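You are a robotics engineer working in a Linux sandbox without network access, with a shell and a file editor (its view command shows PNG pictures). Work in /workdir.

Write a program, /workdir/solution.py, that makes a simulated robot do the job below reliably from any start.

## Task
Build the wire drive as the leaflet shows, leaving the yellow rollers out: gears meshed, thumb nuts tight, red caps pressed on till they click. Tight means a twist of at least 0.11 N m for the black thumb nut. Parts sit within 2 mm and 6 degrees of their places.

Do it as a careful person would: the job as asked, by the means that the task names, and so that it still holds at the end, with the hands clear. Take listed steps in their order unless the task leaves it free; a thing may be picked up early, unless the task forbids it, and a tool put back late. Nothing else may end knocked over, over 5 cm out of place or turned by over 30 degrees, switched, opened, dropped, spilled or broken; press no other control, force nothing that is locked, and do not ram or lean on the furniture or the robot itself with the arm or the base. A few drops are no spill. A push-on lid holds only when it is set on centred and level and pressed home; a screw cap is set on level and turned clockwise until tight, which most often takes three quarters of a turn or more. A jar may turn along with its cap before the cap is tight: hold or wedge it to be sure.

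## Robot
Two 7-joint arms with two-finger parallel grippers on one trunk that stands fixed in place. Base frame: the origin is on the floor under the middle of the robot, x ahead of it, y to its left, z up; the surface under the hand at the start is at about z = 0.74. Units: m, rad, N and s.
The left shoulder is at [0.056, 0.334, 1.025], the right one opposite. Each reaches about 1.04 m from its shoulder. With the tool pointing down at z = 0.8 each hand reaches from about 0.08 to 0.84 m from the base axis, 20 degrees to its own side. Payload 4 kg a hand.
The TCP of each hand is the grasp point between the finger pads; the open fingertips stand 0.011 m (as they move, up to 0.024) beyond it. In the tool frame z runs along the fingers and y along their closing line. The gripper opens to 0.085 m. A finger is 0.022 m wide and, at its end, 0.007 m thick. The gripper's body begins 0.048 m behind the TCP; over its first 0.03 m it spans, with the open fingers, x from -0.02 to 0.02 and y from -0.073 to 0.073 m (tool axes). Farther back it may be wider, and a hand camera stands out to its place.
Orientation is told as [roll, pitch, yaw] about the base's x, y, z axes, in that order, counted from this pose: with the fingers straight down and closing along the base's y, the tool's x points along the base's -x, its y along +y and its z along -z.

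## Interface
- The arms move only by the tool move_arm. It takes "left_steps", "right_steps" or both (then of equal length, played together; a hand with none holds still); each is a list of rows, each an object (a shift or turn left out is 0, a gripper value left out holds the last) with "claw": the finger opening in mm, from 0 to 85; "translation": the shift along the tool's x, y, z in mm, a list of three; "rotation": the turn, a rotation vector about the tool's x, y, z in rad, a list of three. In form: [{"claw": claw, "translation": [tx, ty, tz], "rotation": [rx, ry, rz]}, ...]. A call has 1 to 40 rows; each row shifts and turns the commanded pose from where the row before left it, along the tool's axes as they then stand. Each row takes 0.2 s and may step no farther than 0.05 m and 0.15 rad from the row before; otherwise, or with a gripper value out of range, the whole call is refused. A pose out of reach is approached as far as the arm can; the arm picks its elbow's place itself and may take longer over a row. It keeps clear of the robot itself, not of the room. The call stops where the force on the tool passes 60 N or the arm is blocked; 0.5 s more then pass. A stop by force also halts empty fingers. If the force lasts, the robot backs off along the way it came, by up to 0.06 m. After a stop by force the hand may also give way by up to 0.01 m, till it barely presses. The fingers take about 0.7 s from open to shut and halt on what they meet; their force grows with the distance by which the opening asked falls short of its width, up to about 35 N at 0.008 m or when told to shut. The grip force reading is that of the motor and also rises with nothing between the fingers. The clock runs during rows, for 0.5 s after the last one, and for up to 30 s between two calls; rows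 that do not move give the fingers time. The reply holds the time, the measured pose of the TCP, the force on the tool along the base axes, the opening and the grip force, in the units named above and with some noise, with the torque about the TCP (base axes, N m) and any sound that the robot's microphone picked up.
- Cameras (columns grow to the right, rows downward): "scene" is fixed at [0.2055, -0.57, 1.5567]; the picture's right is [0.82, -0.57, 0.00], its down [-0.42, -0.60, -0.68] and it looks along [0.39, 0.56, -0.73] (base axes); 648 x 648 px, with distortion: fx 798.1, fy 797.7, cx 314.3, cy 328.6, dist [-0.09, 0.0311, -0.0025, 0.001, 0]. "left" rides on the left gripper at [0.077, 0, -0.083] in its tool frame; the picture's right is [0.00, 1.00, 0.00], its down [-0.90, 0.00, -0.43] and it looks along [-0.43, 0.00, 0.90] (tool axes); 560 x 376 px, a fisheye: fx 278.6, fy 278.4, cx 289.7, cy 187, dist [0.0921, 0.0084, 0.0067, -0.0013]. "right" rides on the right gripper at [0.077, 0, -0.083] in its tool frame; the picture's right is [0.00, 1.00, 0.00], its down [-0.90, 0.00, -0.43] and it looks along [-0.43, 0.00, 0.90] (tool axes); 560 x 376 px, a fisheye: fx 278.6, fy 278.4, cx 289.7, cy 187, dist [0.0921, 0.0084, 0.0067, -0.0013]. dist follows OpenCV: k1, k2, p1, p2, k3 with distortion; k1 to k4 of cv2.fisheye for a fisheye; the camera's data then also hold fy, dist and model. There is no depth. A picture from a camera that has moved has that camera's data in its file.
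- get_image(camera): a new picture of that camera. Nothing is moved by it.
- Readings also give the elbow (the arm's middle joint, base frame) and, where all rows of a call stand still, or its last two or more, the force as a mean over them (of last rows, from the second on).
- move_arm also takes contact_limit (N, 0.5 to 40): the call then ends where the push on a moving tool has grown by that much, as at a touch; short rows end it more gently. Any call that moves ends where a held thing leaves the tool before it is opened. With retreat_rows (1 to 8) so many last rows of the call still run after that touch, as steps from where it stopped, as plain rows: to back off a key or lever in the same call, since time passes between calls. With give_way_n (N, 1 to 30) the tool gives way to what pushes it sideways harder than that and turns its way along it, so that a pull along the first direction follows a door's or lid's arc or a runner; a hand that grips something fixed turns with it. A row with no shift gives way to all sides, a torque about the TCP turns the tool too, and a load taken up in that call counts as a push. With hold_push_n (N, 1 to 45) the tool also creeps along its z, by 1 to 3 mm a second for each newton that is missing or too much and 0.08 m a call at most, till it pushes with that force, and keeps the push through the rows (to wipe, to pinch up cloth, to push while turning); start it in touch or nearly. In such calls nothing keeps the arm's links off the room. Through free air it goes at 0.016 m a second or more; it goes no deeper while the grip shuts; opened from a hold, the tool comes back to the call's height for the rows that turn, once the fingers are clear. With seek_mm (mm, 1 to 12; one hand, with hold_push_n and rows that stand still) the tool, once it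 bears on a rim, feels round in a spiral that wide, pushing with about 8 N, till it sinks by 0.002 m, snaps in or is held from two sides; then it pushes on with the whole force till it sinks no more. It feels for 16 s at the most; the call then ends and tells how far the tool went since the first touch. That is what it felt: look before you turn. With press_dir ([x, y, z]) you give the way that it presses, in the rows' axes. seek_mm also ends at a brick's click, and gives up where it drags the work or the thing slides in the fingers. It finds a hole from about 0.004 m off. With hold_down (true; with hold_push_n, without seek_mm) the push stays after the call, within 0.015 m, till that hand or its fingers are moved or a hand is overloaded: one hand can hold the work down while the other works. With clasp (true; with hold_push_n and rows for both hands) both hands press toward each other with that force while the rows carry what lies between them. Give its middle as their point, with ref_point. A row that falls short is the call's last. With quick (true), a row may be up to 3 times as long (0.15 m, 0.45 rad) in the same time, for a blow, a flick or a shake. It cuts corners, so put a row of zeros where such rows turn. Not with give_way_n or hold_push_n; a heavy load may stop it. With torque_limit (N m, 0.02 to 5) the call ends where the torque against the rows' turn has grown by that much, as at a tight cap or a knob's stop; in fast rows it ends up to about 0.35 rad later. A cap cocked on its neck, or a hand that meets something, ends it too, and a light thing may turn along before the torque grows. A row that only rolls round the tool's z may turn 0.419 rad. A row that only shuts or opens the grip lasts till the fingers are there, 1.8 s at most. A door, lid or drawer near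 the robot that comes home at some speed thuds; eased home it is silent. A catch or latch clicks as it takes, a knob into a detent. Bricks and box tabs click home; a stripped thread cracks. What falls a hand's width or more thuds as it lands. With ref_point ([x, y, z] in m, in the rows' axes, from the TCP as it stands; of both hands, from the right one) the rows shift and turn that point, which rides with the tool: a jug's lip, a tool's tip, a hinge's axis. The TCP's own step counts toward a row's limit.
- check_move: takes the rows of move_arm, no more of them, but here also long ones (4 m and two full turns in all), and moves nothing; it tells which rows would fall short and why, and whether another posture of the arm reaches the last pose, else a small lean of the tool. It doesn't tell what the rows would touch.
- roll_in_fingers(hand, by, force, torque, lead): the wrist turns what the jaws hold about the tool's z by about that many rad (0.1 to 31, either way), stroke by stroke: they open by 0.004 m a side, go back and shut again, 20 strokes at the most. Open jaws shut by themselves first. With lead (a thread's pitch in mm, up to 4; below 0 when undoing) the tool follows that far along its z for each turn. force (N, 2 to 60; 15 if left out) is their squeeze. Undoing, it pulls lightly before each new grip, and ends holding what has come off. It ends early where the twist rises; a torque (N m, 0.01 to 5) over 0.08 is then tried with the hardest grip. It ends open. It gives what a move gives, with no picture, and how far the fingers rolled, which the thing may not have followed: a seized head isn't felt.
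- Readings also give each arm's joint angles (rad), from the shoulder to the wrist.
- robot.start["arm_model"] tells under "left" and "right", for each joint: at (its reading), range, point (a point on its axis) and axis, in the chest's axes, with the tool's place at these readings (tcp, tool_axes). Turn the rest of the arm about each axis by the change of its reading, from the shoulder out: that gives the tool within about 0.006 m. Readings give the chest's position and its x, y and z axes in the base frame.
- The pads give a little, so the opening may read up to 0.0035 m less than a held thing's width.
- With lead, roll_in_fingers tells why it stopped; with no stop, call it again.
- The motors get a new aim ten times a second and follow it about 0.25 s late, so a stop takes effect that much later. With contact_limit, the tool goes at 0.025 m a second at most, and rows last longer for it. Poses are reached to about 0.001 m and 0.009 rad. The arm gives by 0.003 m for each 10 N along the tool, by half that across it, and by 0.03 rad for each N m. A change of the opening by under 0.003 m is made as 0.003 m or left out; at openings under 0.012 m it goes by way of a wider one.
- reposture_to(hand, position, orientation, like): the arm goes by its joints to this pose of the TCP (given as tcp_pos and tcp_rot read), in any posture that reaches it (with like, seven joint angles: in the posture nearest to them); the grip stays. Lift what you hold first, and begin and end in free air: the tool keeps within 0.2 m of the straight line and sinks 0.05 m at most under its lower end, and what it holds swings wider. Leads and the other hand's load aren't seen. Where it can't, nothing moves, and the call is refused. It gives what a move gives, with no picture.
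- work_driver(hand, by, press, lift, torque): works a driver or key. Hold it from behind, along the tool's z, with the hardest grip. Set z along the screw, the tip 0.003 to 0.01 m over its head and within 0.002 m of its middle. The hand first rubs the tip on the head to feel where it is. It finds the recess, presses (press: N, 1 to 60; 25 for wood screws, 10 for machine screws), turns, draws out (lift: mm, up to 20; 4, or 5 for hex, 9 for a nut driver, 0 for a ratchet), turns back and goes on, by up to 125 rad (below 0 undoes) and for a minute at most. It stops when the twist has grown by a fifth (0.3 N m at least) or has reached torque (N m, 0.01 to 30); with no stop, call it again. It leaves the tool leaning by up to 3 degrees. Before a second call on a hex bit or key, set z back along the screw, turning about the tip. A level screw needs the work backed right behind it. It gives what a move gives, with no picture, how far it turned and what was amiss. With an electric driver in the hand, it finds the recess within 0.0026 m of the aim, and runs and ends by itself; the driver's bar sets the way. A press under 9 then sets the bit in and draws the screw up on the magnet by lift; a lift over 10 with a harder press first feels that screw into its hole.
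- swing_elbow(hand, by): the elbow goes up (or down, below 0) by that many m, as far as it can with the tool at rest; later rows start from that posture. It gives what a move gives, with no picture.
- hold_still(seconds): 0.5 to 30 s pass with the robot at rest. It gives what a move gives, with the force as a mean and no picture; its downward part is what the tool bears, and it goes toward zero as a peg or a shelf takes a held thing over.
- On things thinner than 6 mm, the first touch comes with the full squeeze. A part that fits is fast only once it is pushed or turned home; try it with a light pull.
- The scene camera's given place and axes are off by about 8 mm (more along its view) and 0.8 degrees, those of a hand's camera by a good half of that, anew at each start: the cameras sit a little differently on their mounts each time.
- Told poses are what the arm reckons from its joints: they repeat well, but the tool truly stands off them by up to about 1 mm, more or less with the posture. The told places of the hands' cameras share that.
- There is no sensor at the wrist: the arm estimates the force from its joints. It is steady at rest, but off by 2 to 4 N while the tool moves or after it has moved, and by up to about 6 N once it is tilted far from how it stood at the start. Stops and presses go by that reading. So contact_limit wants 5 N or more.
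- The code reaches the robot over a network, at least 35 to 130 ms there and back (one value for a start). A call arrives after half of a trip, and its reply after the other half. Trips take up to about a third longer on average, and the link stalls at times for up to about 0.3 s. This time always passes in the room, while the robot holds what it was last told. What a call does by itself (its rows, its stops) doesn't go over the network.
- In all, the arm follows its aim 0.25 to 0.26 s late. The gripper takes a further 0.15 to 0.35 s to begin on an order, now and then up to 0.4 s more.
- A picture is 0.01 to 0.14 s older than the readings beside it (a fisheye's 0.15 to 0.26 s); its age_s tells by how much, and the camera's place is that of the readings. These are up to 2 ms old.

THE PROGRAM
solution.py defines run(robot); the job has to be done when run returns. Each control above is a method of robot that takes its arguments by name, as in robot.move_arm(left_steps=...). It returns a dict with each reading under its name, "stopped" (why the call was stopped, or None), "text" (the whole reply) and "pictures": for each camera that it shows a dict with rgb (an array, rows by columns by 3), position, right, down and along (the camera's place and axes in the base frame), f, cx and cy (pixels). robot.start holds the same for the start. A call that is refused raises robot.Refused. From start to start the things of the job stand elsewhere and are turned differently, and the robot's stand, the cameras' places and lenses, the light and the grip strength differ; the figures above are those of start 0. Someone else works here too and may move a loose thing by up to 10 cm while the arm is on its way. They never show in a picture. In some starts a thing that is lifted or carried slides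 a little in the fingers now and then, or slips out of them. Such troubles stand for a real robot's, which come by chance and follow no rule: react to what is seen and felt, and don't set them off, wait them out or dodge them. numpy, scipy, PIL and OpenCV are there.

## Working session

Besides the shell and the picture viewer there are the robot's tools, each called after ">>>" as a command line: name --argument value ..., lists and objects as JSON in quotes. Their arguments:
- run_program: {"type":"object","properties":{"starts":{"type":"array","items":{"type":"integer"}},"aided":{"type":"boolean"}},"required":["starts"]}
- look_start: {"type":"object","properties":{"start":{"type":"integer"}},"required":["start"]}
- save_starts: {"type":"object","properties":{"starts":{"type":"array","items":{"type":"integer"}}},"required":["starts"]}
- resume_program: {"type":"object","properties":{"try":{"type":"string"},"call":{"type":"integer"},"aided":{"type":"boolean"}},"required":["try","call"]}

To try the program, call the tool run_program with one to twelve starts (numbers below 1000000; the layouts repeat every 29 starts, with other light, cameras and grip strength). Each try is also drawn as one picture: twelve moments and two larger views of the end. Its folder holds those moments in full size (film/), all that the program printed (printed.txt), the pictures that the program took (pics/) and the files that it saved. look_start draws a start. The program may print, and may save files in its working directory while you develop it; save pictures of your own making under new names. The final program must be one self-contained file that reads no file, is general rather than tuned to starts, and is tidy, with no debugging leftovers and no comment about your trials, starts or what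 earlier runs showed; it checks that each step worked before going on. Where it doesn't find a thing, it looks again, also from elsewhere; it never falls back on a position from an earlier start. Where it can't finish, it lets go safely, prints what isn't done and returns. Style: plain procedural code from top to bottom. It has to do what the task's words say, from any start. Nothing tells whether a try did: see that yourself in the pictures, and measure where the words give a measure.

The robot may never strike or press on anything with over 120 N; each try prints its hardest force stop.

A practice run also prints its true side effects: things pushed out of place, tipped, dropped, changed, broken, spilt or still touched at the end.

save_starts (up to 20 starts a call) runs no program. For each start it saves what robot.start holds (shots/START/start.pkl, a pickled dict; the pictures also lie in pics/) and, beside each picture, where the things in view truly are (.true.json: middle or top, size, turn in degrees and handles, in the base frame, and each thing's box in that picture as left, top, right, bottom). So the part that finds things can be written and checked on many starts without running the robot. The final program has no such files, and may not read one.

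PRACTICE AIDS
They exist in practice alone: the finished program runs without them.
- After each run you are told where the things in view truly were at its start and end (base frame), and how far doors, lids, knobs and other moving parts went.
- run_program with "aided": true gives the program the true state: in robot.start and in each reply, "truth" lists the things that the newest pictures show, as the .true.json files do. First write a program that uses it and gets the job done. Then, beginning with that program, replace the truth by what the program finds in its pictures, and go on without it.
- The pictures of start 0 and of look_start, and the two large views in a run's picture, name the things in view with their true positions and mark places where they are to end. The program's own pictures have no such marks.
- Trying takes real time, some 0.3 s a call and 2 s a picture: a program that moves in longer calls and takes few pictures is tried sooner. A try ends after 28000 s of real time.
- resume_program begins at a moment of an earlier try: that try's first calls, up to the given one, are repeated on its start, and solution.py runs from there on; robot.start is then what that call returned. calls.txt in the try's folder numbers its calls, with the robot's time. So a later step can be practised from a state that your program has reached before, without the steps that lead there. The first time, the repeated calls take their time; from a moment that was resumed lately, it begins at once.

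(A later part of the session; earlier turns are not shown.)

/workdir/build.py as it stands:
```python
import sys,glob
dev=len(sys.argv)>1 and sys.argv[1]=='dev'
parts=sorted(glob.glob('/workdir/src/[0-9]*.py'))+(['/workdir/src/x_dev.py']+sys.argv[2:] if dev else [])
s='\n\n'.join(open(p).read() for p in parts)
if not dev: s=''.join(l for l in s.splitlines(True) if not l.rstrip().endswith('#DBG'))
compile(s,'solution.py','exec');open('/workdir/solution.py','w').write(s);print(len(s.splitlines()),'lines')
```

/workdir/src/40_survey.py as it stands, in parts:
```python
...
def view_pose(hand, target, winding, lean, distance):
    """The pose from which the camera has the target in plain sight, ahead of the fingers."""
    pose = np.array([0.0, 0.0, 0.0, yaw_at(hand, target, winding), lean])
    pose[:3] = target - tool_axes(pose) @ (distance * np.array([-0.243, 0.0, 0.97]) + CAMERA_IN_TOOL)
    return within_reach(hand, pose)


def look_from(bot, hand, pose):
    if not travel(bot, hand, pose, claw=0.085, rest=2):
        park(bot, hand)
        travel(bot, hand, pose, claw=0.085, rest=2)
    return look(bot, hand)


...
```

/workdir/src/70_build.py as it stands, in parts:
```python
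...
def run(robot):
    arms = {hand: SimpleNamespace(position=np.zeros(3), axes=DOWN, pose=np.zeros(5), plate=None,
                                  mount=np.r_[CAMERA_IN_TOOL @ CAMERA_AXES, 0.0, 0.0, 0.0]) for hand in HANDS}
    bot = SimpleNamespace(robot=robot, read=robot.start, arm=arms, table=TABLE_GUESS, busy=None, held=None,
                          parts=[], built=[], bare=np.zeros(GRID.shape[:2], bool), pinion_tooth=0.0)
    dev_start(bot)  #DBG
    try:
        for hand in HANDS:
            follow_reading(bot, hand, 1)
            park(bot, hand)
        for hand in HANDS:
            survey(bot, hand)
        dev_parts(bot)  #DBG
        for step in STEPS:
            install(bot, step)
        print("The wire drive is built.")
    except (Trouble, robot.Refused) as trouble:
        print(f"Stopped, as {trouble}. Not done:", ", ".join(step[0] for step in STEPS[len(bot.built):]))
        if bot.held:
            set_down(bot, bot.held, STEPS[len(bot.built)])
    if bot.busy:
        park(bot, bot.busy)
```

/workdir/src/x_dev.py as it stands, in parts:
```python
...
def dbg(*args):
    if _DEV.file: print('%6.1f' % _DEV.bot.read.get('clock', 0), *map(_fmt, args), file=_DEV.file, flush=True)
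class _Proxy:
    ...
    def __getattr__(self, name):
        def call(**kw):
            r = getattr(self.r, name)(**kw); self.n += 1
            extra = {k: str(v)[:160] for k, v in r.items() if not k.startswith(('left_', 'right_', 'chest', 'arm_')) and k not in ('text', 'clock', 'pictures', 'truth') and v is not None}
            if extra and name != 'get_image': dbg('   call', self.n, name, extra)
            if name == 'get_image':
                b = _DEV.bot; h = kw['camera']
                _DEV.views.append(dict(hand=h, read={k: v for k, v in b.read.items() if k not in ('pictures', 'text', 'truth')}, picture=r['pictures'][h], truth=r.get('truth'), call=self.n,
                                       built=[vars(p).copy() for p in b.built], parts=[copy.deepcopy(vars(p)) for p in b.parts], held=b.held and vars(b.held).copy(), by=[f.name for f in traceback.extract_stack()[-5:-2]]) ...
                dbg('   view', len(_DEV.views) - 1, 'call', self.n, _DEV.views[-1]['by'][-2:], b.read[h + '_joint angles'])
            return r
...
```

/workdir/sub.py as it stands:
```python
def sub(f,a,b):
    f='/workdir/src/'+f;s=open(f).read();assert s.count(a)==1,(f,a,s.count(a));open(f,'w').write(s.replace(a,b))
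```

View /workdir/runs/012_start0/film.png

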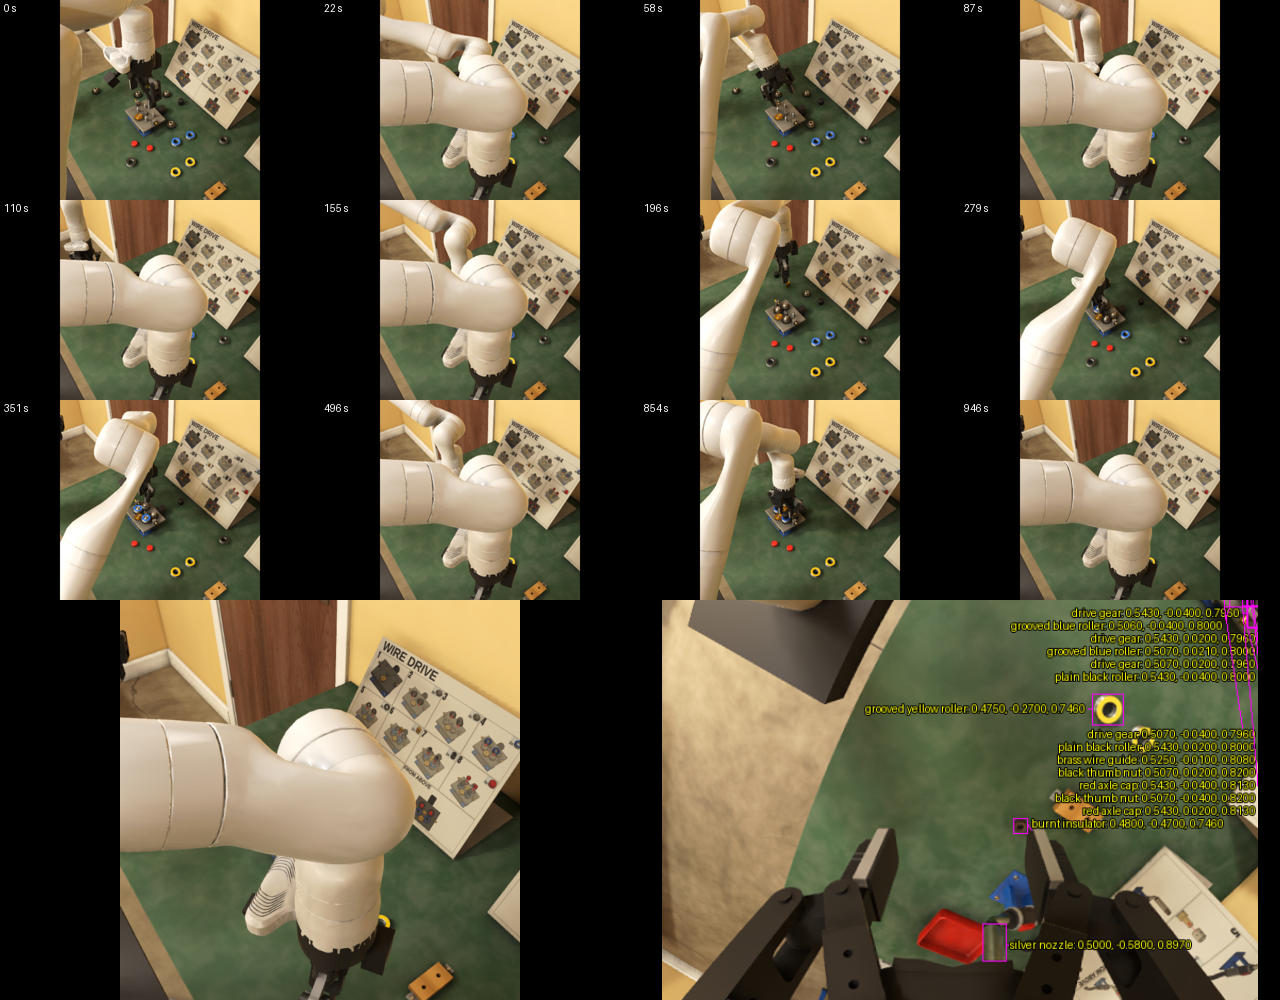

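```bash
cd /workdir && python3 - <<'E'
from sub import sub
sub('x_dev.py',"('left_', 'right_', 'chest', 'arm_')","('left', 'right', 'chest', 'arm_')")
E
cat > dl.sh <<'E'
#!/bin/bash
grep -v "   view" $1/dbg.txt | sed -e "s/, [a-z]* joints allow a turn about the tool's z of: \[[^]]*\]//; s/[a-z]* joints allow a turn about the tool's z of: \[[^]]*\]\(, \)\?//" | grep -v "{}$" | cut -c1-${2:-200}
E
chmod +x dl.sh; ./dl.sh runs/012_start0 | awk '$1>270' | grep -v "down err\|entry err"; grep "   view" runs/012_start0/dbg.txt | awk 'NR%6==0' | cut -c1-140
```

```text
 270.8 place ('blue roller', -18, 30, 8, 8) [0.507 0.021 0.82  0.066 0.   ] free 2.117 cost 6.486
 279.2 gap -0.398 [0.101 0.557] [-0.7, -1.1, 4.5]
 284.1 inspect ('blue roller', -18, 30, 8, 8) [-0.071  0.423  0.196] -0.004 0.894
 284.1 PICK blue roller right [ 0.543 -0.118  0.767 -4.29   0.   ] direct True free 5.681 cost 4.083
 297.7 aim blue roller blue roller [ 543.601 -116.89   745.987] [0.979 1.414 0.   ] yaw 0.006 fit 0.706 score 0.704 {blue roller: 0.935}
 304.0 held 0.035 offset [-0.021 -0.11  20.712] shift [-0.114  0.272  0.001] twist -0.002 fit 0.745
 305.9 place ('blue roller', -18, -30, 8, 8) [ 0.506 -0.039  0.821 -0.074  0.   ] free 2.117 cost 6.415
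 319.6 gap -0.100 [-0.204 -0.474] [-2.7, -2.6, 3.4]
 324.5 inspect ('blue roller', -18, -30, 8, 8) [-0.254 -0.631  0.128] -0.007 0.957
 324.5 PICK black roller right [ 0.369 -0.14   0.767 -0.39   0.   ] direct True free 6.000 cost 3.040
 332.3 aim black roller black roller [ 367.938 -141.295  745.987] [-0.584 -1.253  0.   ] yaw 0.009 fit 0.761 score 0.797 {black roller: 3.828, thumb nut: 0.041, gear: 0.011}
 338.4 held 0.035 offset [-0.63  -0.151 20.615] shift [-0.158 -0.349  0.002] twist -0.001 fit 0.722
 340.3 place ('black roller', 18, 30, 8, 8) [ 0.542  0.021  0.821 -0.074  0.   ] free 2.722 cost 6.064
 348.5 gap -0.103 [-0.044  0.289] [0.2, -2.0, 3.4]
 352.7 inspect ('black roller', 18, 30, 8, 8) [ 0.058  0.279 -0.518] -0.004 0.647
 352.7 PICK black roller right [ 0.713 -0.273  0.767 -0.91   0.   ] direct True free 6.000 cost 3.685
 361.0 aim black roller black roller [ 713.696 -273.011  745.987] [ 1.098 -0.016  0.   ] yaw -0.028 fit 0.812 score 0.800 {black roller: 2.170, thumb nut: 0.016}
 366.5 held 0.035 offset [ 0.275  0.02  21.313] shift [ 0.305 -0.068  0.   ] twist -0.001 fit 0.659
 368.4 place ('black roller', 18, -30, 8, 8) [ 0.542 -0.039  0.821  0.066  0.   ] free 2.722 cost 5.836
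 376.9 gap -0.001 [0.308 0.387] [-0.4, -0.9, 3.3]
 381.7 inspect ('black roller', 18, -30, 8, 8) [ 0.492  0.198 -1.175] -0.002 0.690
 381.7 PICK guide left [ 0.648  0.157  0.78  -0.022  0.   ] direct True free 6.000 cost 0.867
 394.4 aim guide guide [647.21  157.337 753.36 ] [-0.317  0.127 -0.628] yaw 3.110 fit 0.980 score 0.730 {guide: 7.742}
 399.3 held 0.012 offset [-0.421  0.111 26.24 ] shift [-0.016 -0.091  0.   ] twist -0.004 fit 0.888
 401.1 place ('guide', 0, 0, 8, 8) [ 0.525 -0.01   0.834  1.58   0.   ] free 6.000 cost 0.209
 410.5 gap 0.100 [0.056 0.139] [-1.3, -0.1, 1.6]
 414.7 inspect ('guide', 0, 0, 8, 8) [-0.01  -0.011 -0.08 ] 0.034 0.730
 414.7 PICK thumb nut left [0.643 0.253 0.781 0.91  0.   ] direct True free 6.000 cost 0.129
 422.7 aim thumb nut thumb nut [642.326 252.199 752.36 ] [-1.127 -0.568  0.   ] yaw 0.010 fit 0.767 score 0.864 {thumb nut: 5.479}
 427.7 held 0.024 offset [-0.246  0.336 27.742] shift [-0.242  0.632  0.002] twist 0.000 fit 0.762
 429.7 place ('thumb nut', -18, 30, 20.8, 27.3) [0.506 0.02  0.853 0.389 0.   ] free 6.000 cost 0.001
 435.7 gap -0.701 [0.024 0.015] [-1.6, 0.0, 1.8]
 435.7    call 244 roll_in_fingers {fingers rolled: 13.788, strokes: 5}
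 495.8 rolled 13.788 [ 0.506  0.02   0.851 -0.834  0.002]
 495.8    call 245 roll_in_fingers {fingers rolled: 13.998, strokes: 6}
 566.8 rolled 13.998 [ 0.506  0.02   0.85   0.871 -0.009]
 566.8    call 246 roll_in_fingers {stopped: the twist at the wrist rose to the torque asked for, fingers rolled: 9.599, strokes: 6}
 623.9 rolled 9.599 [ 0.506  0.019  0.85   1.356 -0.005]
 626.4 inspect ('thumb nut', -18, 30, 20.8, 27.3) [-0.26  -0.081 -0.073] 0.012 0.790
 633.5 PICK thumb nut right [ 0.7   -0.019  0.781  0.13  -0.15 ] direct False free 6.000 cost 9.582
 641.6 aim thumb nut thumb nut [703.515 -19.576 752.987] [ 0.172 -1.187  0.628] yaw -0.026 fit 0.590 score 0.752 {thumb nut: 8.833}
 646.6 held 0.024 offset [ 0.173 -0.151 28.596] shift [-0.302  0.095  0.045] twist 0.000 fit 0.740
 648.7 set down [ 0.356 -0.039  0.781 -0.26  -0.15 ]
 661.1 PICK thumb nut right [ 0.36  -0.04   0.781 -0.26   0.   ] direct True free 6.000 cost 0.004
 666.8 aim thumb nut thumb nut [359.961 -40.429 752.987] [-0.028 -0.039  0.   ] yaw 0.009 fit 0.583 score 0.854 {thumb nut: 1.917}
 671.6 held 0.024 offset [-0.096  0.018 27.013] shift [ 0.033 -0.393  0.001] twist -0.004 fit 0.819
 673.5 place ('thumb nut', -18, -30, 20.8, 27.3) [ 0.506 -0.039  0.853 -0.423  0.   ] free 6.000 cost 0.000
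 679.0 gap -0.800 [0.278 0.015] [-0.7, 0.0, 3.2]
 679.0    call 279 roll_in_fingers {fingers rolled: 13.998, strokes: 5}
 729.9 rolled 13.998 [ 0.506 -0.038  0.851  1.283 -0.009]
 729.9    call 280 roll_in_fingers {fingers rolled: 13.614, strokes: 5}
 789.5 rolled 13.614 [ 0.505 -0.039  0.849  0.227  0.   ]
 789.5    call 281 roll_in_fingers {stopped: the twist at the wrist rose to the torque asked for, fingers rolled: 10.088, strokes: 6}
 853.7 rolled 10.088 [ 0.507 -0.039  0.848 -2.66  -0.003]
 856.9 inspect ('thumb nut', -18, -30, 20.8, 27.3) [0.372 0.091 0.363] 0.011 0.718
 867.4 PICK cap right [ 0.419 -0.079  0.768 -0.39   0.   ] direct True free 6.000 cost 0.712
 874.5 aim cap cap [421.013 -80.446 745.987] [ 1.757 -1.124  0.   ] yaw -0.014 fit 0.987 score 0.862 {cap: 11.513}
 880.7 held 0.023 offset [-0.562 -0.064 20.813] shift [-0.277 -0.456  0.   ] twist -0.002 fit 0.886
 882.8 place ('cap', 18, 30, 20.8, 21.8) [ 0.543  0.021  0.835 -2.517  0.   ] free 6.000 cost 0.823
 891.9 gap 0.100 [0.245 0.21 ] [-0.2, -0.2, 2.4]
 896.2    call 303 move_arm {stopped: stopped in row 8 (right hand): the force on the tool changed by as much as was asked; the commanded pose now lies on the row's line, as far along as the tool go, 
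 898.6 cap touch -0.514
 898.6    call 304 move_arm {heard: snap}
 901.2 press 30 [-0.362 -0.414 -1.814] [-9.6, -6.2, 29.3]
 904.6 inspect ('cap', 18, 30, 20.8, 21.8) [0.037 0.248 0.036] 0.002 0.962
 904.6 PICK cap right [ 0.457 -0.132  0.768 -0.52   0.   ] direct True free 6.000 cost 0.270
 914.3 aim cap cap [ 457.873 -132.189  745.987] [ 0.617 -0.064  0.   ] yaw 0.009 fit 0.924 score 0.835 {cap: 10.701}
 920.4 held 0.023 offset [-0.566 -0.109 21.409] shift [-0.245  0.199 -0.002] twist 0.001 fit 0.810
 922.4 place ('cap', 18, -30, 20.8, 21.8) [ 0.542 -0.039  0.835 -0.458  0.   ] free 6.000 cost 0.535
 927.0    call 320 move_arm {stopped: stopped in row 6 (right hand): the force on the tool changed by as much as was asked; the commanded pose now lies on the row's line, as far along as the tool go, 
 929.0 gap 0.003 [0.743 0.237] [2.7, -0.1, 1.0]
 935.2 cap touch -0.514
 935.2    call 325 move_arm {heard: snap}
 937.8 press 30 [-0.216  0.085 -1.914] [-7.1, -5.3, 29.7]
 940.6 inspect ('cap', 18, -30, 20.8, 21.8) [0.04  0.101 0.732] -0.001 0.962
  19.5    view 5 call 14 ['survey', 'look_from'] [0.391, 0.82, -0.356, 1.189, 0.279, 1.178, 1.62]
  46.3    view 11 call 28 ['find_plate', 'look_from'] [-0.119, 0.567, -0.532, 1.442, 0.461, 1.011, 2.478]
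  60.0    view 17 call 40 ['survey', 'look_from'] [0.576, 0.674, 0.024, 1.429, -0.012, 1.038, 0.695]
 114.5    view 23 call 66 ['pick_up', 'aim'] [-0.035, 0.552, -0.22, 2.084, 0.229, 0.525, 1.881]
 169.9    view 29 call 97 ['pick_up', 'aim'] [0.511, 0.888, 0.176, 1.281, -0.166, 0.99, -0.288]
 243.2    view 35 call 135 ['pick_up', 'aim'] [0.082, 0.812, -0.391, 1.546, 0.374, 0.86, 1.881]
 297.7    view 41 call 164 ['pick_up', 'aim'] [0.674, 0.805, 0.449, 1.55, -0.421, 0.883, -1.225]
 361.0    view 47 call 198 ['pick_up', 'aim'] [-0.056, 1.086, -0.382, 0.904, 0.358, 1.204, 1.972]
 422.7    view 53 call 234 ['pick_up', 'aim'] [-0.014, 0.918, -0.284, 1.262, 0.271, 0.998, 1.918]
 666.8    view 59 call 269 ['pick_up', 'aim'] [0.435, 0.667, -0.485, 1.922, 0.485, 0.672, 1.663]
 914.3    view 65 call 311 ['pick_up', 'aim'] [0.176, 0.693, -0.428, 1.833, 0.424, 0.709, 1.775]
```

```bash
cd /workdir && python3 - <<'E'
from sub import sub
sub('70_build.py','''        print("The wire drive is built.")
''','''        look_from(bot, bot.busy, view_pose(bot.busy, bot.arm[bot.busy].plate[:3], 0.5, 0.0, 0.24))
        print("The wire drive is built.")
        return
''')
E
python3 build.py dev
```

```text
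1214 lines
```

>>> run_program --starts '[7,9,14,20,22,28,3,17]' --aided true

```text
start 7: the program ran to its end; ended at 750 s after 283 calls; force stops 0; side effects: none; picture: runs/013_start7/film.png
truly, at the start (base frame, m): drive gear middle [0.633, -0.132, 0.75], turned 158.0 degrees; grooved blue roller middle [0.651, 0.048, 0.746], turned -137.0 degrees; drive gear middle [0.447, 0.093, 0.75], turned 67.0 degrees; grooved blue roller middle [0.428, -0.255, 0.746], turned 125.0 degrees; drive gear middle [0.632, 0.145, 0.75], turned 63.0 degrees; plain black roller middle [0.487, -0.168, 0.746], turned -128.0 degrees; drive gear middle [0.703, 0.16, 0.75], turned 42.0 degrees; plain black roller middle [0.469, 0.015, 0.746], turned -90.0 degrees; brass wire guide middle [0.513, 0.268, 0.754], turned -93.0 degrees; black thumb nut middle [0.588, 0.25, 0.753], turned 116.0 degrees; red axle cap middle [0.806, -0.204, 0.746], turned -28.0 degrees; black thumb nut middle [0.355, 0.198, 0.753], turned 47.0 degrees; red axle cap middle [0.644, -0.23, 0.746], turned -167.0 degrees; grooved yellow roller middle [0.525, -0.27, 0.746], turned -90.0 degrees; grooved yellow roller middle [0.593, -0.27, 0.746], turned -90.0 degrees; copper contact tip middle [0.55, -0.58, 0.927], turned -90.0 degrees
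truly, at the end (base frame, m): drive gear middle [0.557, -0.04, 0.796], turned 133.0 degrees; grooved blue roller middle [0.556, -0.04, 0.8], turned 24.0 degrees; drive gear middle [0.557, 0.02, 0.796], turned 108.0 degrees; grooved blue roller middle [0.557, 0.02, 0.8], turned 173.0 degrees; drive gear middle [0.593, 0.02, 0.796], turned 21.0 degrees; plain black roller middle [0.597, -0.04, 0.808], turned -91.0 degrees; drive gear middle [0.593, -0.04, 0.796], turned 15.0 degrees; plain black roller middle [0.593, 0.021, 0.8], turned -110.0 degrees; brass wire guide middle [0.575, -0.01, 0.808], turned -90.0 degrees; black thumb nut middle [0.557, 0.02, 0.82], turned 90.0 degrees; red axle cap middle [0.806, -0.204, 0.746], turned -28.0 degrees; black thumb nut middle [0.5, -0.026, 0.753], turned -98.0 degrees; red axle cap middle [0.644, -0.23, 0.746], turned -167.0 degrees; silver nozzle middle [0.55, -0.58, 0.897], turned -90.0 degrees; burnt insulator middle [0.53, -0.47, 0.746], turned -90.0 degrees; grooved yellow roller middle [0.525, -0.27, 0.746], turned -90.0 degrees
Stopped, as a thumb nut doesn't get tight. Not done: thumb nut, cap, cap
real 717 s, clock 750, pictures 54

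start 9: the program ran to its end; ended at 918 s after 305 calls; force stops 0; side effects: none; picture: runs/013_start9/film.png
truly, at the start (base frame, m): drive gear middle [0.678, 0.149, 0.75], turned -82.0 degrees; grooved blue roller middle [0.579, 0.221, 0.746], turned 179.0 degrees; drive gear middle [0.633, 0.292, 0.75], turned -36.0 degrees; grooved blue roller middle [0.536, -0.15, 0.746], turned -32.0 degrees; drive gear middle [0.405, 0.14, 0.75], turned -48.0 degrees; plain black roller middle [0.464, 0.046, 0.746], turned 4.0 degrees; drive gear middle [0.79, 0.05, 0.75], turned 63.0 degrees; plain black roller middle [0.532, -0.029, 0.746], turned -104.0 degrees; brass wire guide middle [0.502, 0.202, 0.754], turned 149.0 degrees; black thumb nut middle [0.547, 0.127, 0.753], turned 55.0 degrees; red axle cap middle [0.678, -0.176, 0.746], turned 44.0 degrees; black thumb nut middle [0.555, 0.299, 0.753], turned 171.0 degrees; red axle cap middle [0.459, -0.104, 0.746], turned -13.0 degrees; grooved yellow roller middle [0.575, -0.27, 0.746], turned -90.0 degrees; grooved yellow roller middle [0.643, -0.27, 0.746], turned -90.0 degrees
truly, at the end (base frame, m): drive gear middle [0.643, 0.02, 0.796], turned 3.0 degrees; grooved blue roller middle [0.607, 0.02, 0.8], turned 138.0 degrees; drive gear middle [0.607, 0.02, 0.796], turned -33.0 degrees; grooved blue roller middle [0.607, -0.04, 0.8], turned 1.0 degrees; drive gear middle [0.607, -0.04, 0.796], turned 53.0 degrees; plain black roller middle [0.642, -0.04, 0.8], turned 20.0 degrees; drive gear middle [0.643, -0.04, 0.796], turned 98.0 degrees; plain black roller middle [0.643, 0.02, 0.8], turned -100.0 degrees; brass wire guide middle [0.625, -0.01, 0.808], turned 90.0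 degrees; black thumb nut middle [0.607, -0.04, 0.82], turned 42.0 degrees; red axle cap middle [0.643, -0.04, 0.813], turned 59.0 degrees; black thumb nut middle [0.607, 0.02, 0.82], turned 151.0 degrees; red axle cap middle [0.643, 0.02, 0.813], turned -127.0 degrees; grooved yellow roller middle [0.643, -0.27, 0.746], turned -90.0 degrees; wire drive leaflet middle [0.947, 0.071, 0.873], turned -92.0 degrees; grooved yellow roller middle [0.575, -0.27, 0.746], turned -90.0 degrees
The wire drive is built.
real 830 s, clock 918, pictures 63

start 14: the program ran to its end; ended at 843 s after 291 calls; force stops 0; side effects: none; picture: runs/013_start14/film.png
truly, at the start (base frame, m): drive gear middle [0.424, 0.319, 0.75], turned 94.0 degrees; grooved blue roller middle [0.655, -0.209, 0.746], turned 119.0 degrees; drive gear middle [0.57, -0.117, 0.75], turned 168.0 degrees; grooved blue roller middle [0.665, -0.082, 0.746], turned -13.0 degrees; drive gear middle [0.475, 0.21, 0.75], turned 130.0 degrees; plain black roller middle [0.406, -0.075, 0.746], turned 86.0 degrees; drive gear middle [0.423, 0.106, 0.75], turned -99.0 degrees; plain black roller middle [0.4, 0.01, 0.746], turned -26.0 degrees; brass wire guide middle [0.578, 0.241, 0.754], turned 124.0 degrees; black thumb nut middle [0.608, 0.04, 0.753], turned -178.0 degrees; red axle cap middle [0.465, -0.125, 0.746], turned -91.0 degrees; black thumb nut middle [0.68, 0.071, 0.753], turned 63.0 degrees; red axle cap middle [0.475, 0.108, 0.746], turned 160.0 degrees; grooved yellow roller middle [0.475, -0.27, 0.746], turned -90.0 degrees; grooved yellow roller middle [0.543, -0.27, 0.746], turned -90.0 degrees
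truly, at the end (base frame, m): drive gear middle [0.543, -0.04, 0.796], turned 57.0 degrees; grooved blue roller middle [0.507, 0.021, 0.8], turned 169.0 degrees; drive gear middle [0.507, 0.02, 0.796], turned 49.0 degrees; grooved blue roller middle [0.507, -0.04, 0.8], turned 21.0 degrees; drive gear middle [0.543, 0.02, 0.796], turned 61.0 degrees; plain black roller middle [0.544, 0.021, 0.8], turned 104.0 degrees; drive gear middle [0.507, -0.04, 0.796], turned -147.0 degrees; plain black roller middle [0.543, -0.04, 0.8], turned -7.0 degrees; brass wire guide middle [0.525, -0.01, 0.808], turned 89.0 degrees; black thumb nut middle [0.507, -0.04, 0.82], turned -22.0 degrees; red axle cap middle [0.543, -0.04, 0.813], turned -65.0 degrees; black thumb nut middle [0.507, 0.02, 0.82], turned 48.0 degrees; red axle cap middle [0.543, 0.02, 0.813], turned 131.0 degrees; grooved yellow roller middle [0.543, -0.27, 0.746], turned -90.0 degrees; wire drive leaflet middle [0.85, 0.067, 0.873], turned -82.0 degrees; grooved yellow roller middle [0.475, -0.27, 0.746], turned -90.0 degrees
The wire drive is built.
real 716 s, clock 843, pictures 60

start 20: the program ran to its end; ended at 888 s after 303 calls; force stops 0; side effects: none; picture: runs/013_start20/film.png
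truly, at the start (base frame, m): drive gear middle [0.621, -0.121, 0.75], turned 89.0 degrees; grooved blue roller middle [0.579, 0.145, 0.746], turned -161.0 degrees; drive gear middle [0.331, 0.22, 0.75], turned -3.0 degrees; grooved blue roller middle [0.351, -0.306, 0.746], turned 138.0 degrees; drive gear middle [0.557, 0.028, 0.75], turned 1.0 degrees; plain black roller middle [0.422, 0.002, 0.746], turned 26.0 degrees; drive gear middle [0.463, 0.12, 0.75], turned 156.0 degrees; plain black roller middle [0.646, 0.148, 0.746], turned -5.0 degrees; brass wire guide middle [0.301, 0.132, 0.754], turned -102.0 degrees; black thumb nut middle [0.363, 0.026, 0.753], turned -122.0 degrees; red axle cap middle [0.348, -0.146, 0.746], turned -139.0 degrees; black thumb nut middle [0.62, 0.049, 0.753], turned 175.0 degrees; red axle cap middle [0.478, 0.036, 0.746], turned -81.0 degrees; grooved yellow roller middle [0.475, -0.32, 0.746], turned -90.0 degrees; grooved yellow roller middle [0.543, -0.32, 0.746], turned -90.0 degrees
truly, at the end (base frame, m): drive gear middle [0.507, -0.03, 0.796], turned 7.0 degrees; grooved blue roller middle [0.507, -0.09, 0.8], turned 158.0 degrees; drive gear middle [0.543, -0.03, 0.796], turned -56.0 degrees; grooved blue roller middle [0.508, -0.029, 0.8], turned -166.0 degrees; drive gear middle [0.543, -0.09, 0.796], turned 155.0 degrees; plain black roller middle [0.544, -0.03, 0.8], turned 8.0 degrees; drive gear middle [0.507, -0.09, 0.796], turned 113.0 degrees; plain black roller middle [0.543, -0.09, 0.8], turned -38.0 degrees; brass wire guide middle [0.525, -0.06, 0.808], turned -89.0 degrees; black thumb nut middle [0.507, -0.03, 0.82], turned -119.0 degrees; red axle cap middle [0.543, -0.03, 0.813], turned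 99.0 degrees; black thumb nut middle [0.507, -0.09, 0.82], turned 161.0 degrees; red axle cap middle [0.543, -0.09, 0.813], turned -29.0 degrees; grooved yellow roller middle [0.543, -0.32, 0.746], turned -90.0 degrees; wire drive leaflet middle [0.851, -0.014, 0.873], turned -84.0 degrees; grooved yellow roller middle [0.475, -0.32, 0.746], turned -90.0 degrees
The wire drive is built.
real 775 s, clock 888, pictures 63

start 22: the program ran to its end; ended at 1045 s after 364 calls; force stops 0; side effects: none; picture: runs/013_start22/film.png
truly, at the start (base frame, m): drive gear middle [0.658, 0.278, 0.75], turned 83.0 degrees; grooved blue roller middle [0.667, 0.021, 0.746], turned 128.0 degrees; drive gear middle [0.395, 0.34, 0.75], turned -149.0 degrees; grooved blue roller middle [0.763, 0.06, 0.746], turned -53.0 degrees; drive gear middle [0.494, 0.199, 0.75], turned 113.0 degrees; plain black roller middle [0.696, -0.054, 0.746], turned 103.0 degrees; drive gear middle [0.753, 0.328, 0.75], turned 113.0 degrees; plain black roller middle [0.509, 0.058, 0.746], turned -94.0 degrees; brass wire guide middle [0.568, 0.368, 0.754], turned 113.0 degrees; black thumb nut middle [0.609, 0.424, 0.753], turned 166.0 degrees; red axle cap middle [0.607, 0.231, 0.746], turned -12.0 degrees; black thumb nut middle [0.531, 0.267, 0.753], turned 109.0 degrees; red axle cap middle [0.768, -0.007, 0.746], turned -127.0 degrees; grooved yellow roller middle [0.575, -0.12, 0.746], turned -90.0 degrees; grooved yellow roller middle [0.643, -0.12, 0.746], turned -90.0 degrees
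truly, at the end (base frame, m): drive gear middle [0.643, 0.17, 0.796], turned 168.0 degrees; grooved blue roller middle [0.607, 0.171, 0.8], turned 65.0 degrees; drive gear middle [0.607, 0.17, 0.796], turned -156.0 degrees; grooved blue roller middle [0.607, 0.11, 0.8], turned -40.0 degrees; drive gear middle [0.607, 0.11, 0.796], turned -167.0 degrees; plain black roller middle [0.643, 0.11, 0.8], turned 91.0 degrees; drive gear middle [0.643, 0.11, 0.796], turned 97.0 degrees; plain black roller middle [0.644, 0.17, 0.8], turned 61.0 degrees; brass wire guide middle [0.625, 0.14, 0.808], turned 89.0 degrees; black thumb nut middle [0.607, 0.17, 0.82], turned 142.0 degrees; red axle cap middle [0.643, 0.11, 0.813], turned 41.0 degrees; black thumb nut middle [0.607, 0.11, 0.82], turned 94.0 degrees; red axle cap middle [0.643, 0.17, 0.813], turned -120.0 degrees; silver nozzle middle [0.6, -0.43, 0.897], turned -90.0 degrees; wire drive leaflet middle [0.915, 0.096, 0.873], turned -93.0 degrees; grooved yellow roller middle [0.643, -0.12, 0.746], turned -90.0 degrees
The blue roller slipped out of the fingers.
The black roller slipped out of the fingers.
The wire drive is built.
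real 967 s, clock 1045, pictures 77

start 28: the program ran to its end; ended at 443 s after 240 calls; force stops 0; side effects: none; picture: runs/013_start28/film.png
truly, at the start (base frame, m): drive gear middle [0.513, -0.13, 0.75], turned -97.0 degrees; grooved blue roller middle [0.727, -0.211, 0.746], turned -6.0 degrees; drive gear middle [0.696, 0.243, 0.75], turned -15.0 degrees; grooved blue roller middle [0.735, 0.098, 0.746], turned -133.0 degrees; drive gear middle [0.749, -0.078, 0.75], turned 85.0 degrees; plain black roller middle [0.762, 0.0, 0.746], turned -57.0 degrees; drive gear middle [0.738, 0.349, 0.75], turned -140.0 degrees; plain black roller middle [0.593, 0.262, 0.746], turned 149.0 degrees; brass wire guide middle [0.777, 0.15, 0.754], turned -150.0 degrees; black thumb nut middle [0.59, 0.377, 0.753], turned 157.0 degrees; red axle cap middle [0.556, 0.128, 0.746], turned -139.0 degrees; black thumb nut middle [0.646, 0.341, 0.753], turned -86.0 degrees; red axle cap middle [0.599, -0.076, 0.746], turned -131.0 degrees; grooved yellow roller middle [0.575, -0.22, 0.746], turned -90.0 degrees; grooved yellow roller middle [0.643, -0.22, 0.746], turned -90.0 degrees; burnt insulator middle [0.58, -0.42, 0.746], turned -90.0 degrees
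truly, at the end (base frame, m): drive gear middle [0.607, 0.07, 0.796], turned 167.0 degrees; grooved blue roller middle [0.607, 0.07, 0.8], turned 43.0 degrees; drive gear middle [0.607, 0.01, 0.796], turned 52.0 degrees; grooved blue roller middle [0.607, 0.009, 0.8], turned -174.0 degrees; drive gear middle [0.643, 0.01, 0.796], turned -123.0 degrees; plain black roller middle [0.762, 0.0, 0.746], turned -57.0 degrees; drive gear middle [0.643, 0.07, 0.796], turned -57.0 degrees; plain black roller middle [0.593, 0.262, 0.746], turned 149.0 degrees; brass wire guide middle [0.777, 0.15, 0.754], turned -150.0 degrees; black thumb nut middle [0.59, 0.377, 0.753], turned 157.0 degrees; red axle cap middle [0.556, 0.128, 0.746], turned -139.0 degrees; black thumb nut middle [0.646, 0.341, 0.753], turned -86.0 degrees; red axle cap middle [0.599, -0.076, 0.746], turned -131.0 degrees; silver nozzle middle [0.6, -0.53, 0.897], turned -90.0 degrees; burnt insulator middle [0.58, -0.42, 0.746], turned -90.0 degrees; grooved yellow roller middle [0.575, -0.22, 0.746], turned -90.0 degrees
The blue roller slipped out of the fingers.
Stopped, as no blue roller was found on the table. Not done: blue roller, black roller, black roller, guide, thumb nut, thumb nut, cap, cap
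real 419 s, clock 443, pictures 66

start 3: the program ran to its end; ended at 322 s after 173 calls; force stops 0; side effects: none; picture: runs/013_start3/film.png
truly, at the start (base frame, m): drive gear middle [0.328, 0.043, 0.75], turned 149.0 degrees; grooved blue roller middle [0.677, -0.208, 0.746], turned -86.0 degrees; drive gear middle [0.528, 0.204, 0.75], turned -144.0 degrees; grooved blue roller middle [0.582, -0.078, 0.746], turned 15.0 degrees; drive gear middle [0.682, 0.105, 0.75], turned 95.0 degrees; plain black roller middle [0.426, -0.057, 0.746], turned 105.0 degrees; drive gear middle [0.614, 0.018, 0.75], turned -151.0 degrees; plain black roller middle [0.397, 0.023, 0.746], turned -37.0 degrees; brass wire guide middle [0.358, 0.387, 0.754], turned 151.0 degrees; black thumb nut middle [0.674, 0.002, 0.753], turned -9.0 degrees; red axle cap middle [0.598, 0.171, 0.746], turned -50.0 degrees; black thumb nut middle [0.648, 0.242, 0.753], turned -99.0 degrees; red axle cap middle [0.646, -0.147, 0.746], turned 161.0 degrees; silver nozzle middle [0.5, -0.48, 0.897], turned -90.0 degrees; grooved yellow roller middle [0.475, -0.17, 0.746], turned -90.0 degrees; grooved yellow roller middle [0.543, -0.17, 0.746], turned -90.0 degrees
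truly, at the end (base frame, m): drive gear middle [0.507, 0.12, 0.796], turned -173.0 degrees; grooved blue roller middle [0.507, 0.06, 0.8], turned -49.0 degrees; drive gear middle [0.507, 0.06, 0.796], turned -67.0 degrees; grooved blue roller middle [0.507, 0.121, 0.8], turned 48.0 degrees; drive gear middle [0.543, 0.06, 0.796], turned 80.0 degrees; plain black roller middle [0.426, -0.057, 0.746], turned 105.0 degrees; drive gear middle [0.543, 0.12, 0.796], turned -37.0 degrees; plain black roller middle [0.542, 0.12, 0.8], turned -49.0 degrees; brass wire guide middle [0.358, 0.387, 0.754], turned 151.0 degrees; black thumb nut middle [0.674, 0.002, 0.753], turned -9.0 degrees; red axle cap middle [0.598, 0.171, 0.746], turned -50.0 degrees; black thumb nut middle [0.648, 0.242, 0.753], turned -99.0 degrees; red axle cap middle [0.646, -0.147, 0.746], turned 161.0 degrees; silver nozzle middle [0.5, -0.48, 0.897], turned -90.0 degrees; burnt insulator middle [0.48, -0.37, 0.746], turned -90.0 degrees; grooved yellow roller middle [0.475, -0.17, 0.746], turned -90.0 degrees
Stopped, as the black roller doesn't sit in its place. Not done: black roller, black roller, guide, thumb nut, thumb nut, cap, cap
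real 306 s, clock 322, pictures 41

start 17: the program ran to its end; ended at 1013 s after 361 calls; force stops 0; side effects: none; picture: runs/013_start17/film.png
truly, at the start (base frame, m): drive gear middle [0.605, 0.236, 0.75], turned -175.0 degrees; grooved blue roller middle [0.74, 0.007, 0.746], turned -73.0 degrees; drive gear middle [0.428, -0.036, 0.75], turned 167.0 degrees; grooved blue roller middle [0.546, -0.129, 0.746], turned 50.0 degrees; drive gear middle [0.677, 0.094, 0.75], turned -101.0 degrees; plain black roller middle [0.732, -0.11, 0.746], turned -68.0 degrees; drive gear middle [0.751, 0.188, 0.75], turned 78.0 degrees; plain black roller middle [0.486, -0.132, 0.746], turned -2.0 degrees; brass wire guide middle [0.486, 0.182, 0.754], turned -132.0 degrees; black thumb nut middle [0.508, 0.263, 0.753], turned -166.0 degrees; red axle cap middle [0.537, 0.107, 0.746], turned -88.0 degrees; black thumb nut middle [0.65, -0.067, 0.753], turned 104.0 degrees; red axle cap middle [0.474, -0.236, 0.746], turned -176.0 degrees; grooved yellow roller middle [0.525, -0.27, 0.746], turned -90.0 degrees; grooved yellow roller middle [0.593, -0.27, 0.746], turned -90.0 degrees
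truly, at the end (base frame, m): drive gear middle [0.557, -0.04, 0.796], turned -83.0 degrees; grooved blue roller middle [0.557, -0.04, 0.8], turned -70.0 degrees; drive gear middle [0.557, 0.02, 0.796], turned 68.0 degrees; grooved blue roller middle [0.557, 0.02, 0.8], turned 121.0 degrees; drive gear middle [0.593, 0.02, 0.796], turned -160.0 degrees; plain black roller middle [0.593, -0.04, 0.8], turned -65.0 degrees; drive gear middle [0.593, -0.04, 0.796], turned 94.0 degrees; plain black roller middle [0.594, 0.02, 0.8], turned 24.0 degrees; brass wire guide middle [0.575, -0.01, 0.808], turned -91.0 degrees; black thumb nut middle [0.557, 0.02, 0.82], turned 170.0 degrees; red axle cap middle [0.593, 0.02, 0.813], turned -126.0 degrees; black thumb nut middle [0.557, -0.04, 0.82], turned 95.0 degrees; red axle cap middle [0.593, -0.04, 0.813], turned -159.0 degrees; grooved yellow roller middle [0.593, -0.27, 0.746], turned -90.0 degrees; grooved yellow roller middle [0.525, -0.27, 0.746], turned -90.0 degrees; wire drive leaflet middle [0.913, -0.067, 0.873], turned -92.0 degrees
The wire drive is built.
real 905 s, clock 1013, pictures 76
```

```bash
cd /workdir; echo "--7"; ./dl.sh runs/013_start7 170 | grep -A60 "place ('black roller', 18, -30" | grep -v "down err"; echo "--28"; ./dl.sh runs/013_start28 170| tail -22; echo "--3"; ./dl.sh runs/013_start3 170| tail -7
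```

```text
--7
 388.1 place ('black roller', 18, -30, 8, 8) [ 0.593 -0.04   0.821  0.071  0.   ] free 2.722 cost 6.146
 393.1 entry err [-0.025 -0.232 -0.3  ] [0.0, 0.005, 0.071]
 393.1    call 205 move_arm {stopped: stopped in row 12 (right hand): the force on the tool changed by as much as was asked; the commanded pose now lies on the row's line
 396.1 gap 7.600 [1.675 0.168] [-0.6, -0.3, 0.0]
 396.1    call 206 move_arm {stopped: stopped in row 5 (right hand): it sank and bears again, or is held from two sides; the commanded pose is now the measured one, the r
 403.8 seek [3.275 0.568 6.1  ]
 404.7    call 208 move_arm {stopped: stopped in row 5 (right hand): the force on the tool changed by as much as was asked; the commanded pose now lies on the row's line,
 406.2 gap 5.700 [2.975 0.468] [-1.5, -0.9, -0.5]
 406.2    call 209 move_arm {stopped: stopped in row 5 (right hand): it sank and bears again, or is held from two sides; the commanded pose is now the measured one, the r
 412.3 seek [ 1.675 -0.332  5.   ]
 413.4    call 211 move_arm {stopped: stopped in row 5 (right hand): the force on the tool changed by as much as was asked; the commanded pose now lies on the row's line,
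 415.2 gap 5.400 [ 2.375 -0.332] [-0.9, -0.3, -0.5]
 415.2    call 212 move_arm {stopped: stopped in row 5 (right hand): it sank and bears again, or is held from two sides; the commanded pose is now the measured one, the r
 423.6 seek [3.775 0.368 3.9  ]
 424.8    call 214 move_arm {stopped: stopped in row 4 (right hand): the force on the tool changed by as much as was asked; the commanded pose now lies on the row's line,
 426.5 gap 3.600 [3.875 0.768] [-2.0, -0.2, -0.6]
 426.5    call 215 move_arm {stopped: stopped in row 5 (right hand): it sank and bears again, or is held from two sides; the commanded pose is now the measured one, the r
 434.5 seek [4.675 1.168 2.4  ]
 435.6    call 217 move_arm {stopped: stopped in row 4 (right hand): the force on the tool changed by as much as was asked; the commanded pose now lies on the row's line,
 437.2 gap 2.500 [5.075 0.168] [-0.8, -2.7, 1.1]
 441.6 inspect ('black roller', 18, -30, 8, 8) [-0.17   0.107 -0.643] -0.001 0.533
 441.6 PICK guide left [0.513 0.27  0.78  1.56  0.   ] direct True free 6.000 cost 0.704
 455.4 aim guide guide [513.317 267.927 753.486] [ 0.374 -1.879 -0.427] yaw 1.536 fit 0.901 score 0.663 {guide: 2.931}
 460.4 held 0.012 offset [-0.95  -0.004 26.713] shift [-0.284 -0.463  0.   ] twist -0.004 fit 0.895
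 462.3 place ('guide', 0, 0, 8, 8) [ 0.575 -0.011  0.834  1.574  0.   ] free 6.000 cost 0.599
 467.2 entry err [-0.156  0.122 -0.698] [0.004, 0.002, 1.578]
 470.4 gap -0.298 [0.344 0.022] [-1.1, 1.7, 1.1]
 475.1 inspect ('guide', 0, 0, 8, 8) [ 0.302 -0.169  0.177] 0.020 0.849
 475.1 PICK thumb nut left [0.588 0.249 0.781 0.91  0.   ] direct True free 6.000 cost 0.057
 482.7 aim thumb nut thumb nut [587.972 249.265 752.486] [ 0.032 -0.157  0.   ] yaw 0.002 fit 0.762 score 0.862 {thumb nut: 6.761}
 486.9 held 0.024 offset [-0.067  0.008 28.314] shift [0.03  0.064 0.   ] twist 0.002 fit 0.762
 488.8 place ('thumb nut', -18, 30, 20.8, 27.3) [0.557 0.02  0.854 0.455 0.   ] free 6.000 cost 0.096
 493.4 entry err [ 0.122 -0.278 -0.4  ] [-0.003, 0.002, 0.457]
 494.5 gap -0.900 [0.222 0.222] [-1.3, 0.5, 2.0]
 494.5    call 254 roll_in_fingers {fingers rolled: 13.614, strokes: 5}
 554.0 rolled 13.614 [ 0.557  0.021  0.852 -0.602 -0.007]
 554.0    call 255 roll_in_fingers {fingers rolled: 12.566, strokes: 5}
 613.1 rolled 12.566 [ 0.557  0.02   0.85  -0.599  0.003]
 613.1    call 256 roll_in_fingers {stopped: the twist at the wrist rose to the torque asked for, fingers rolled: 11.449, strokes: 6}
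 679.8 rolled 11.449 [0.557 0.02  0.85  1.367 0.012]
 682.4 inspect ('thumb nut', -18, 30, 20.8, 27.3) [-0.038 -0.323 -0.336] 0.007 0.771
 689.2 PICK thumb nut left [0.353 0.199 0.781 0.52  0.   ] direct True free 6.000 cost 0.580
 695.9 aim thumb nut thumb nut [354.601 198.233 752.486] [ 1.804 -0.891  0.   ] yaw -0.004 fit 0.714 score 0.754 {thumb nut: 2.875}
 700.1 held 0.024 offset [-0.921  0.219 27.816] shift [-0.102  0.797 -0.003] twist 0.003 fit 0.837
 702.0 place ('thumb nut', -18, -30, 20.8, 27.3) [ 0.556 -0.041  0.854  0.35   0.   ] free 6.000 cost 0.542
 707.8 entry err [ 0.009 -0.193  2.899] [-0.003, 0.0, 0.353]
 707.8    call 274 move_arm {stopped: stopped in row 3 (left hand): the force on the tool changed by as much as was asked; the commanded pose now lies on the row's line, 
 709.4 gap 1.199 [0.009 0.107] [-0.1, 1.3, 1.1]
 709.4    call 275 roll_in_fingers {stopped: the grip shut on nothing, fingers rolled: 1.047, strokes: 1}
 729.7 rolled 1.047 [ 0.558 -0.04   0.852  2.445 -0.005]
 729.7    call 276 roll_in_fingers {stopped: the jaws are shut, and hold nothing, fingers rolled: 0.0, strokes: 0}
 731.7 rolled 0.000 [ 0.558 -0.04   0.852  2.445 -0.005]
 731.7    call 277 roll_in_fingers {stopped: the jaws are shut, and hold nothing, fingers rolled: 0.0, strokes: 0}
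 733.8 rolled 0.000 [ 0.558 -0.04   0.852  2.445 -0.005]
 733.8    call 278 roll_in_fingers {stopped: the jaws are shut, and hold nothing, fingers rolled: 0.0, strokes: 0}
 735.8 rolled 0.000 [ 0.558 -0.04   0.852  2.445 -0.005]
 735.8    call 279 roll_in_fingers {stopped: the jaws are shut, and hold nothing, fingers rolled: 0.0, strokes: 0}
 737.9 rolled 0.000 [ 0.558 -0.04   0.852  2.445 -0.005]
--28
 272.9 inspect ('blue roller', -18, 30, 8, 8) [ 0.065 -0.167  0.134] -0.001 0.847
 272.9 PICK blue roller left [ 0.731  0.096  0.767  0.52  -0.15 ] direct False free 6.000 cost 9.635
 288.1 aim blue roller blue roller [734.323  97.982 745.496] [-0.159 -0.121 -0.248] yaw -0.007 fit 0.769 score 0.769 {blue roller: 5.705}
 292.4 down err [ 0.385 -0.46  -0.471]
 293.6 held 0.035 offset [-0.303  0.028 20.674] shift [ 0.008 -0.517 -0.003] twist -0.003 fit 0.680
 295.5 set down [ 0.477  0.098  0.766  0.52  -0.15 ]
 309.1 PICK blue roller left [0.482 0.1   0.766 0.52  0.   ] direct True free 6.000 cost 3.502
 315.7 aim blue roller blue roller [480.997  99.234 745.496] [-0.514 -0.427  0.   ] yaw 0.007 fit 0.859 score 0.821 {blue roller: 1.792}
 320.1 down err [ 0.003 -0.134 -0.187]
 321.3 held 0.035 offset [ 0.13  -0.029 20.604] shift [ 0.198 -0.242 -0.   ] twist -0.001 fit 0.749
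 323.2 place ('blue roller', -18, -30, 8, 8) [ 0.607  0.011  0.82  -0.069  0.   ] free 2.117 cost 6.997
 328.7 entry err [ 0.095 -0.554  0.2  ] [0.002, -0.002, -0.066]
 328.7    call 181 move_arm {stopped: stopped in row 12 (left hand): the force on the tool changed by as much as was asked; the commanded pose now lies on the row's line,
 331.8 gap 6.700 [ 0.595 -0.354] [0.2, -0.6, 0.6]
 331.8    call 182 move_arm {stopped: stopped in row 5 (left hand): it sank and bears again, or is held from two sides; the commanded pose is now the measured one, the le
 338.3 seek [-1.405  0.346  7.1  ]
 339.3    call 184 move_arm {stopped: stopped in row 6 (left hand): the force on the tool changed by as much as was asked; the commanded pose now lies on the row's line, 
 341.0 gap 6.800 [-1.105  0.246] [1.8, -1.3, -0.1]
 341.0    call 185 move_arm {stopped: stopped in row 5 (left hand): it sank and bears again, or is held from two sides; the commanded pose is now the measured one, the le
 349.2 seek [0.495 0.246 7.2  ]
 350.2    call 187 move_arm {stopped: stopped in row 3 (left hand): the held thing left the tool; the commanded pose is now the measured one, stopped in row 3 (left hand)
 351.5 gap 9.400 [3.695 0.946] [1.0, -2.0, -0.2]
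--3
 295.3 aim black roller black roller [397.255  22.372 745.592] [ 0.901 -1.159  0.   ] yaw 0.001 fit 0.733 score 0.790 {black roller: 3.624, gear: 0.578}
 299.6 down err [-0.455  0.228  0.117]
 301.5 held 0.035 offset [-0.834 -0.326 21.41 ] shift [-0.315 -0.989  0.005] twist 0.004 fit 0.765
 303.4 place ('black roller', 18, 30, 8, 8) [ 0.542  0.12   0.821 -0.072  0.   ] free 2.722 cost 5.857
 308.5 entry err [ 0.035 -0.449 -0.502] [0.0, -0.002, -0.072]
 311.7 gap -0.502 [-0.065 -0.449] [-1.2, 1.3, 3.1]
 316.6 inspect ('black roller', 18, 30, 8, 8) [ 0.251 -0.16  -1.999] 0.003 0.761
```

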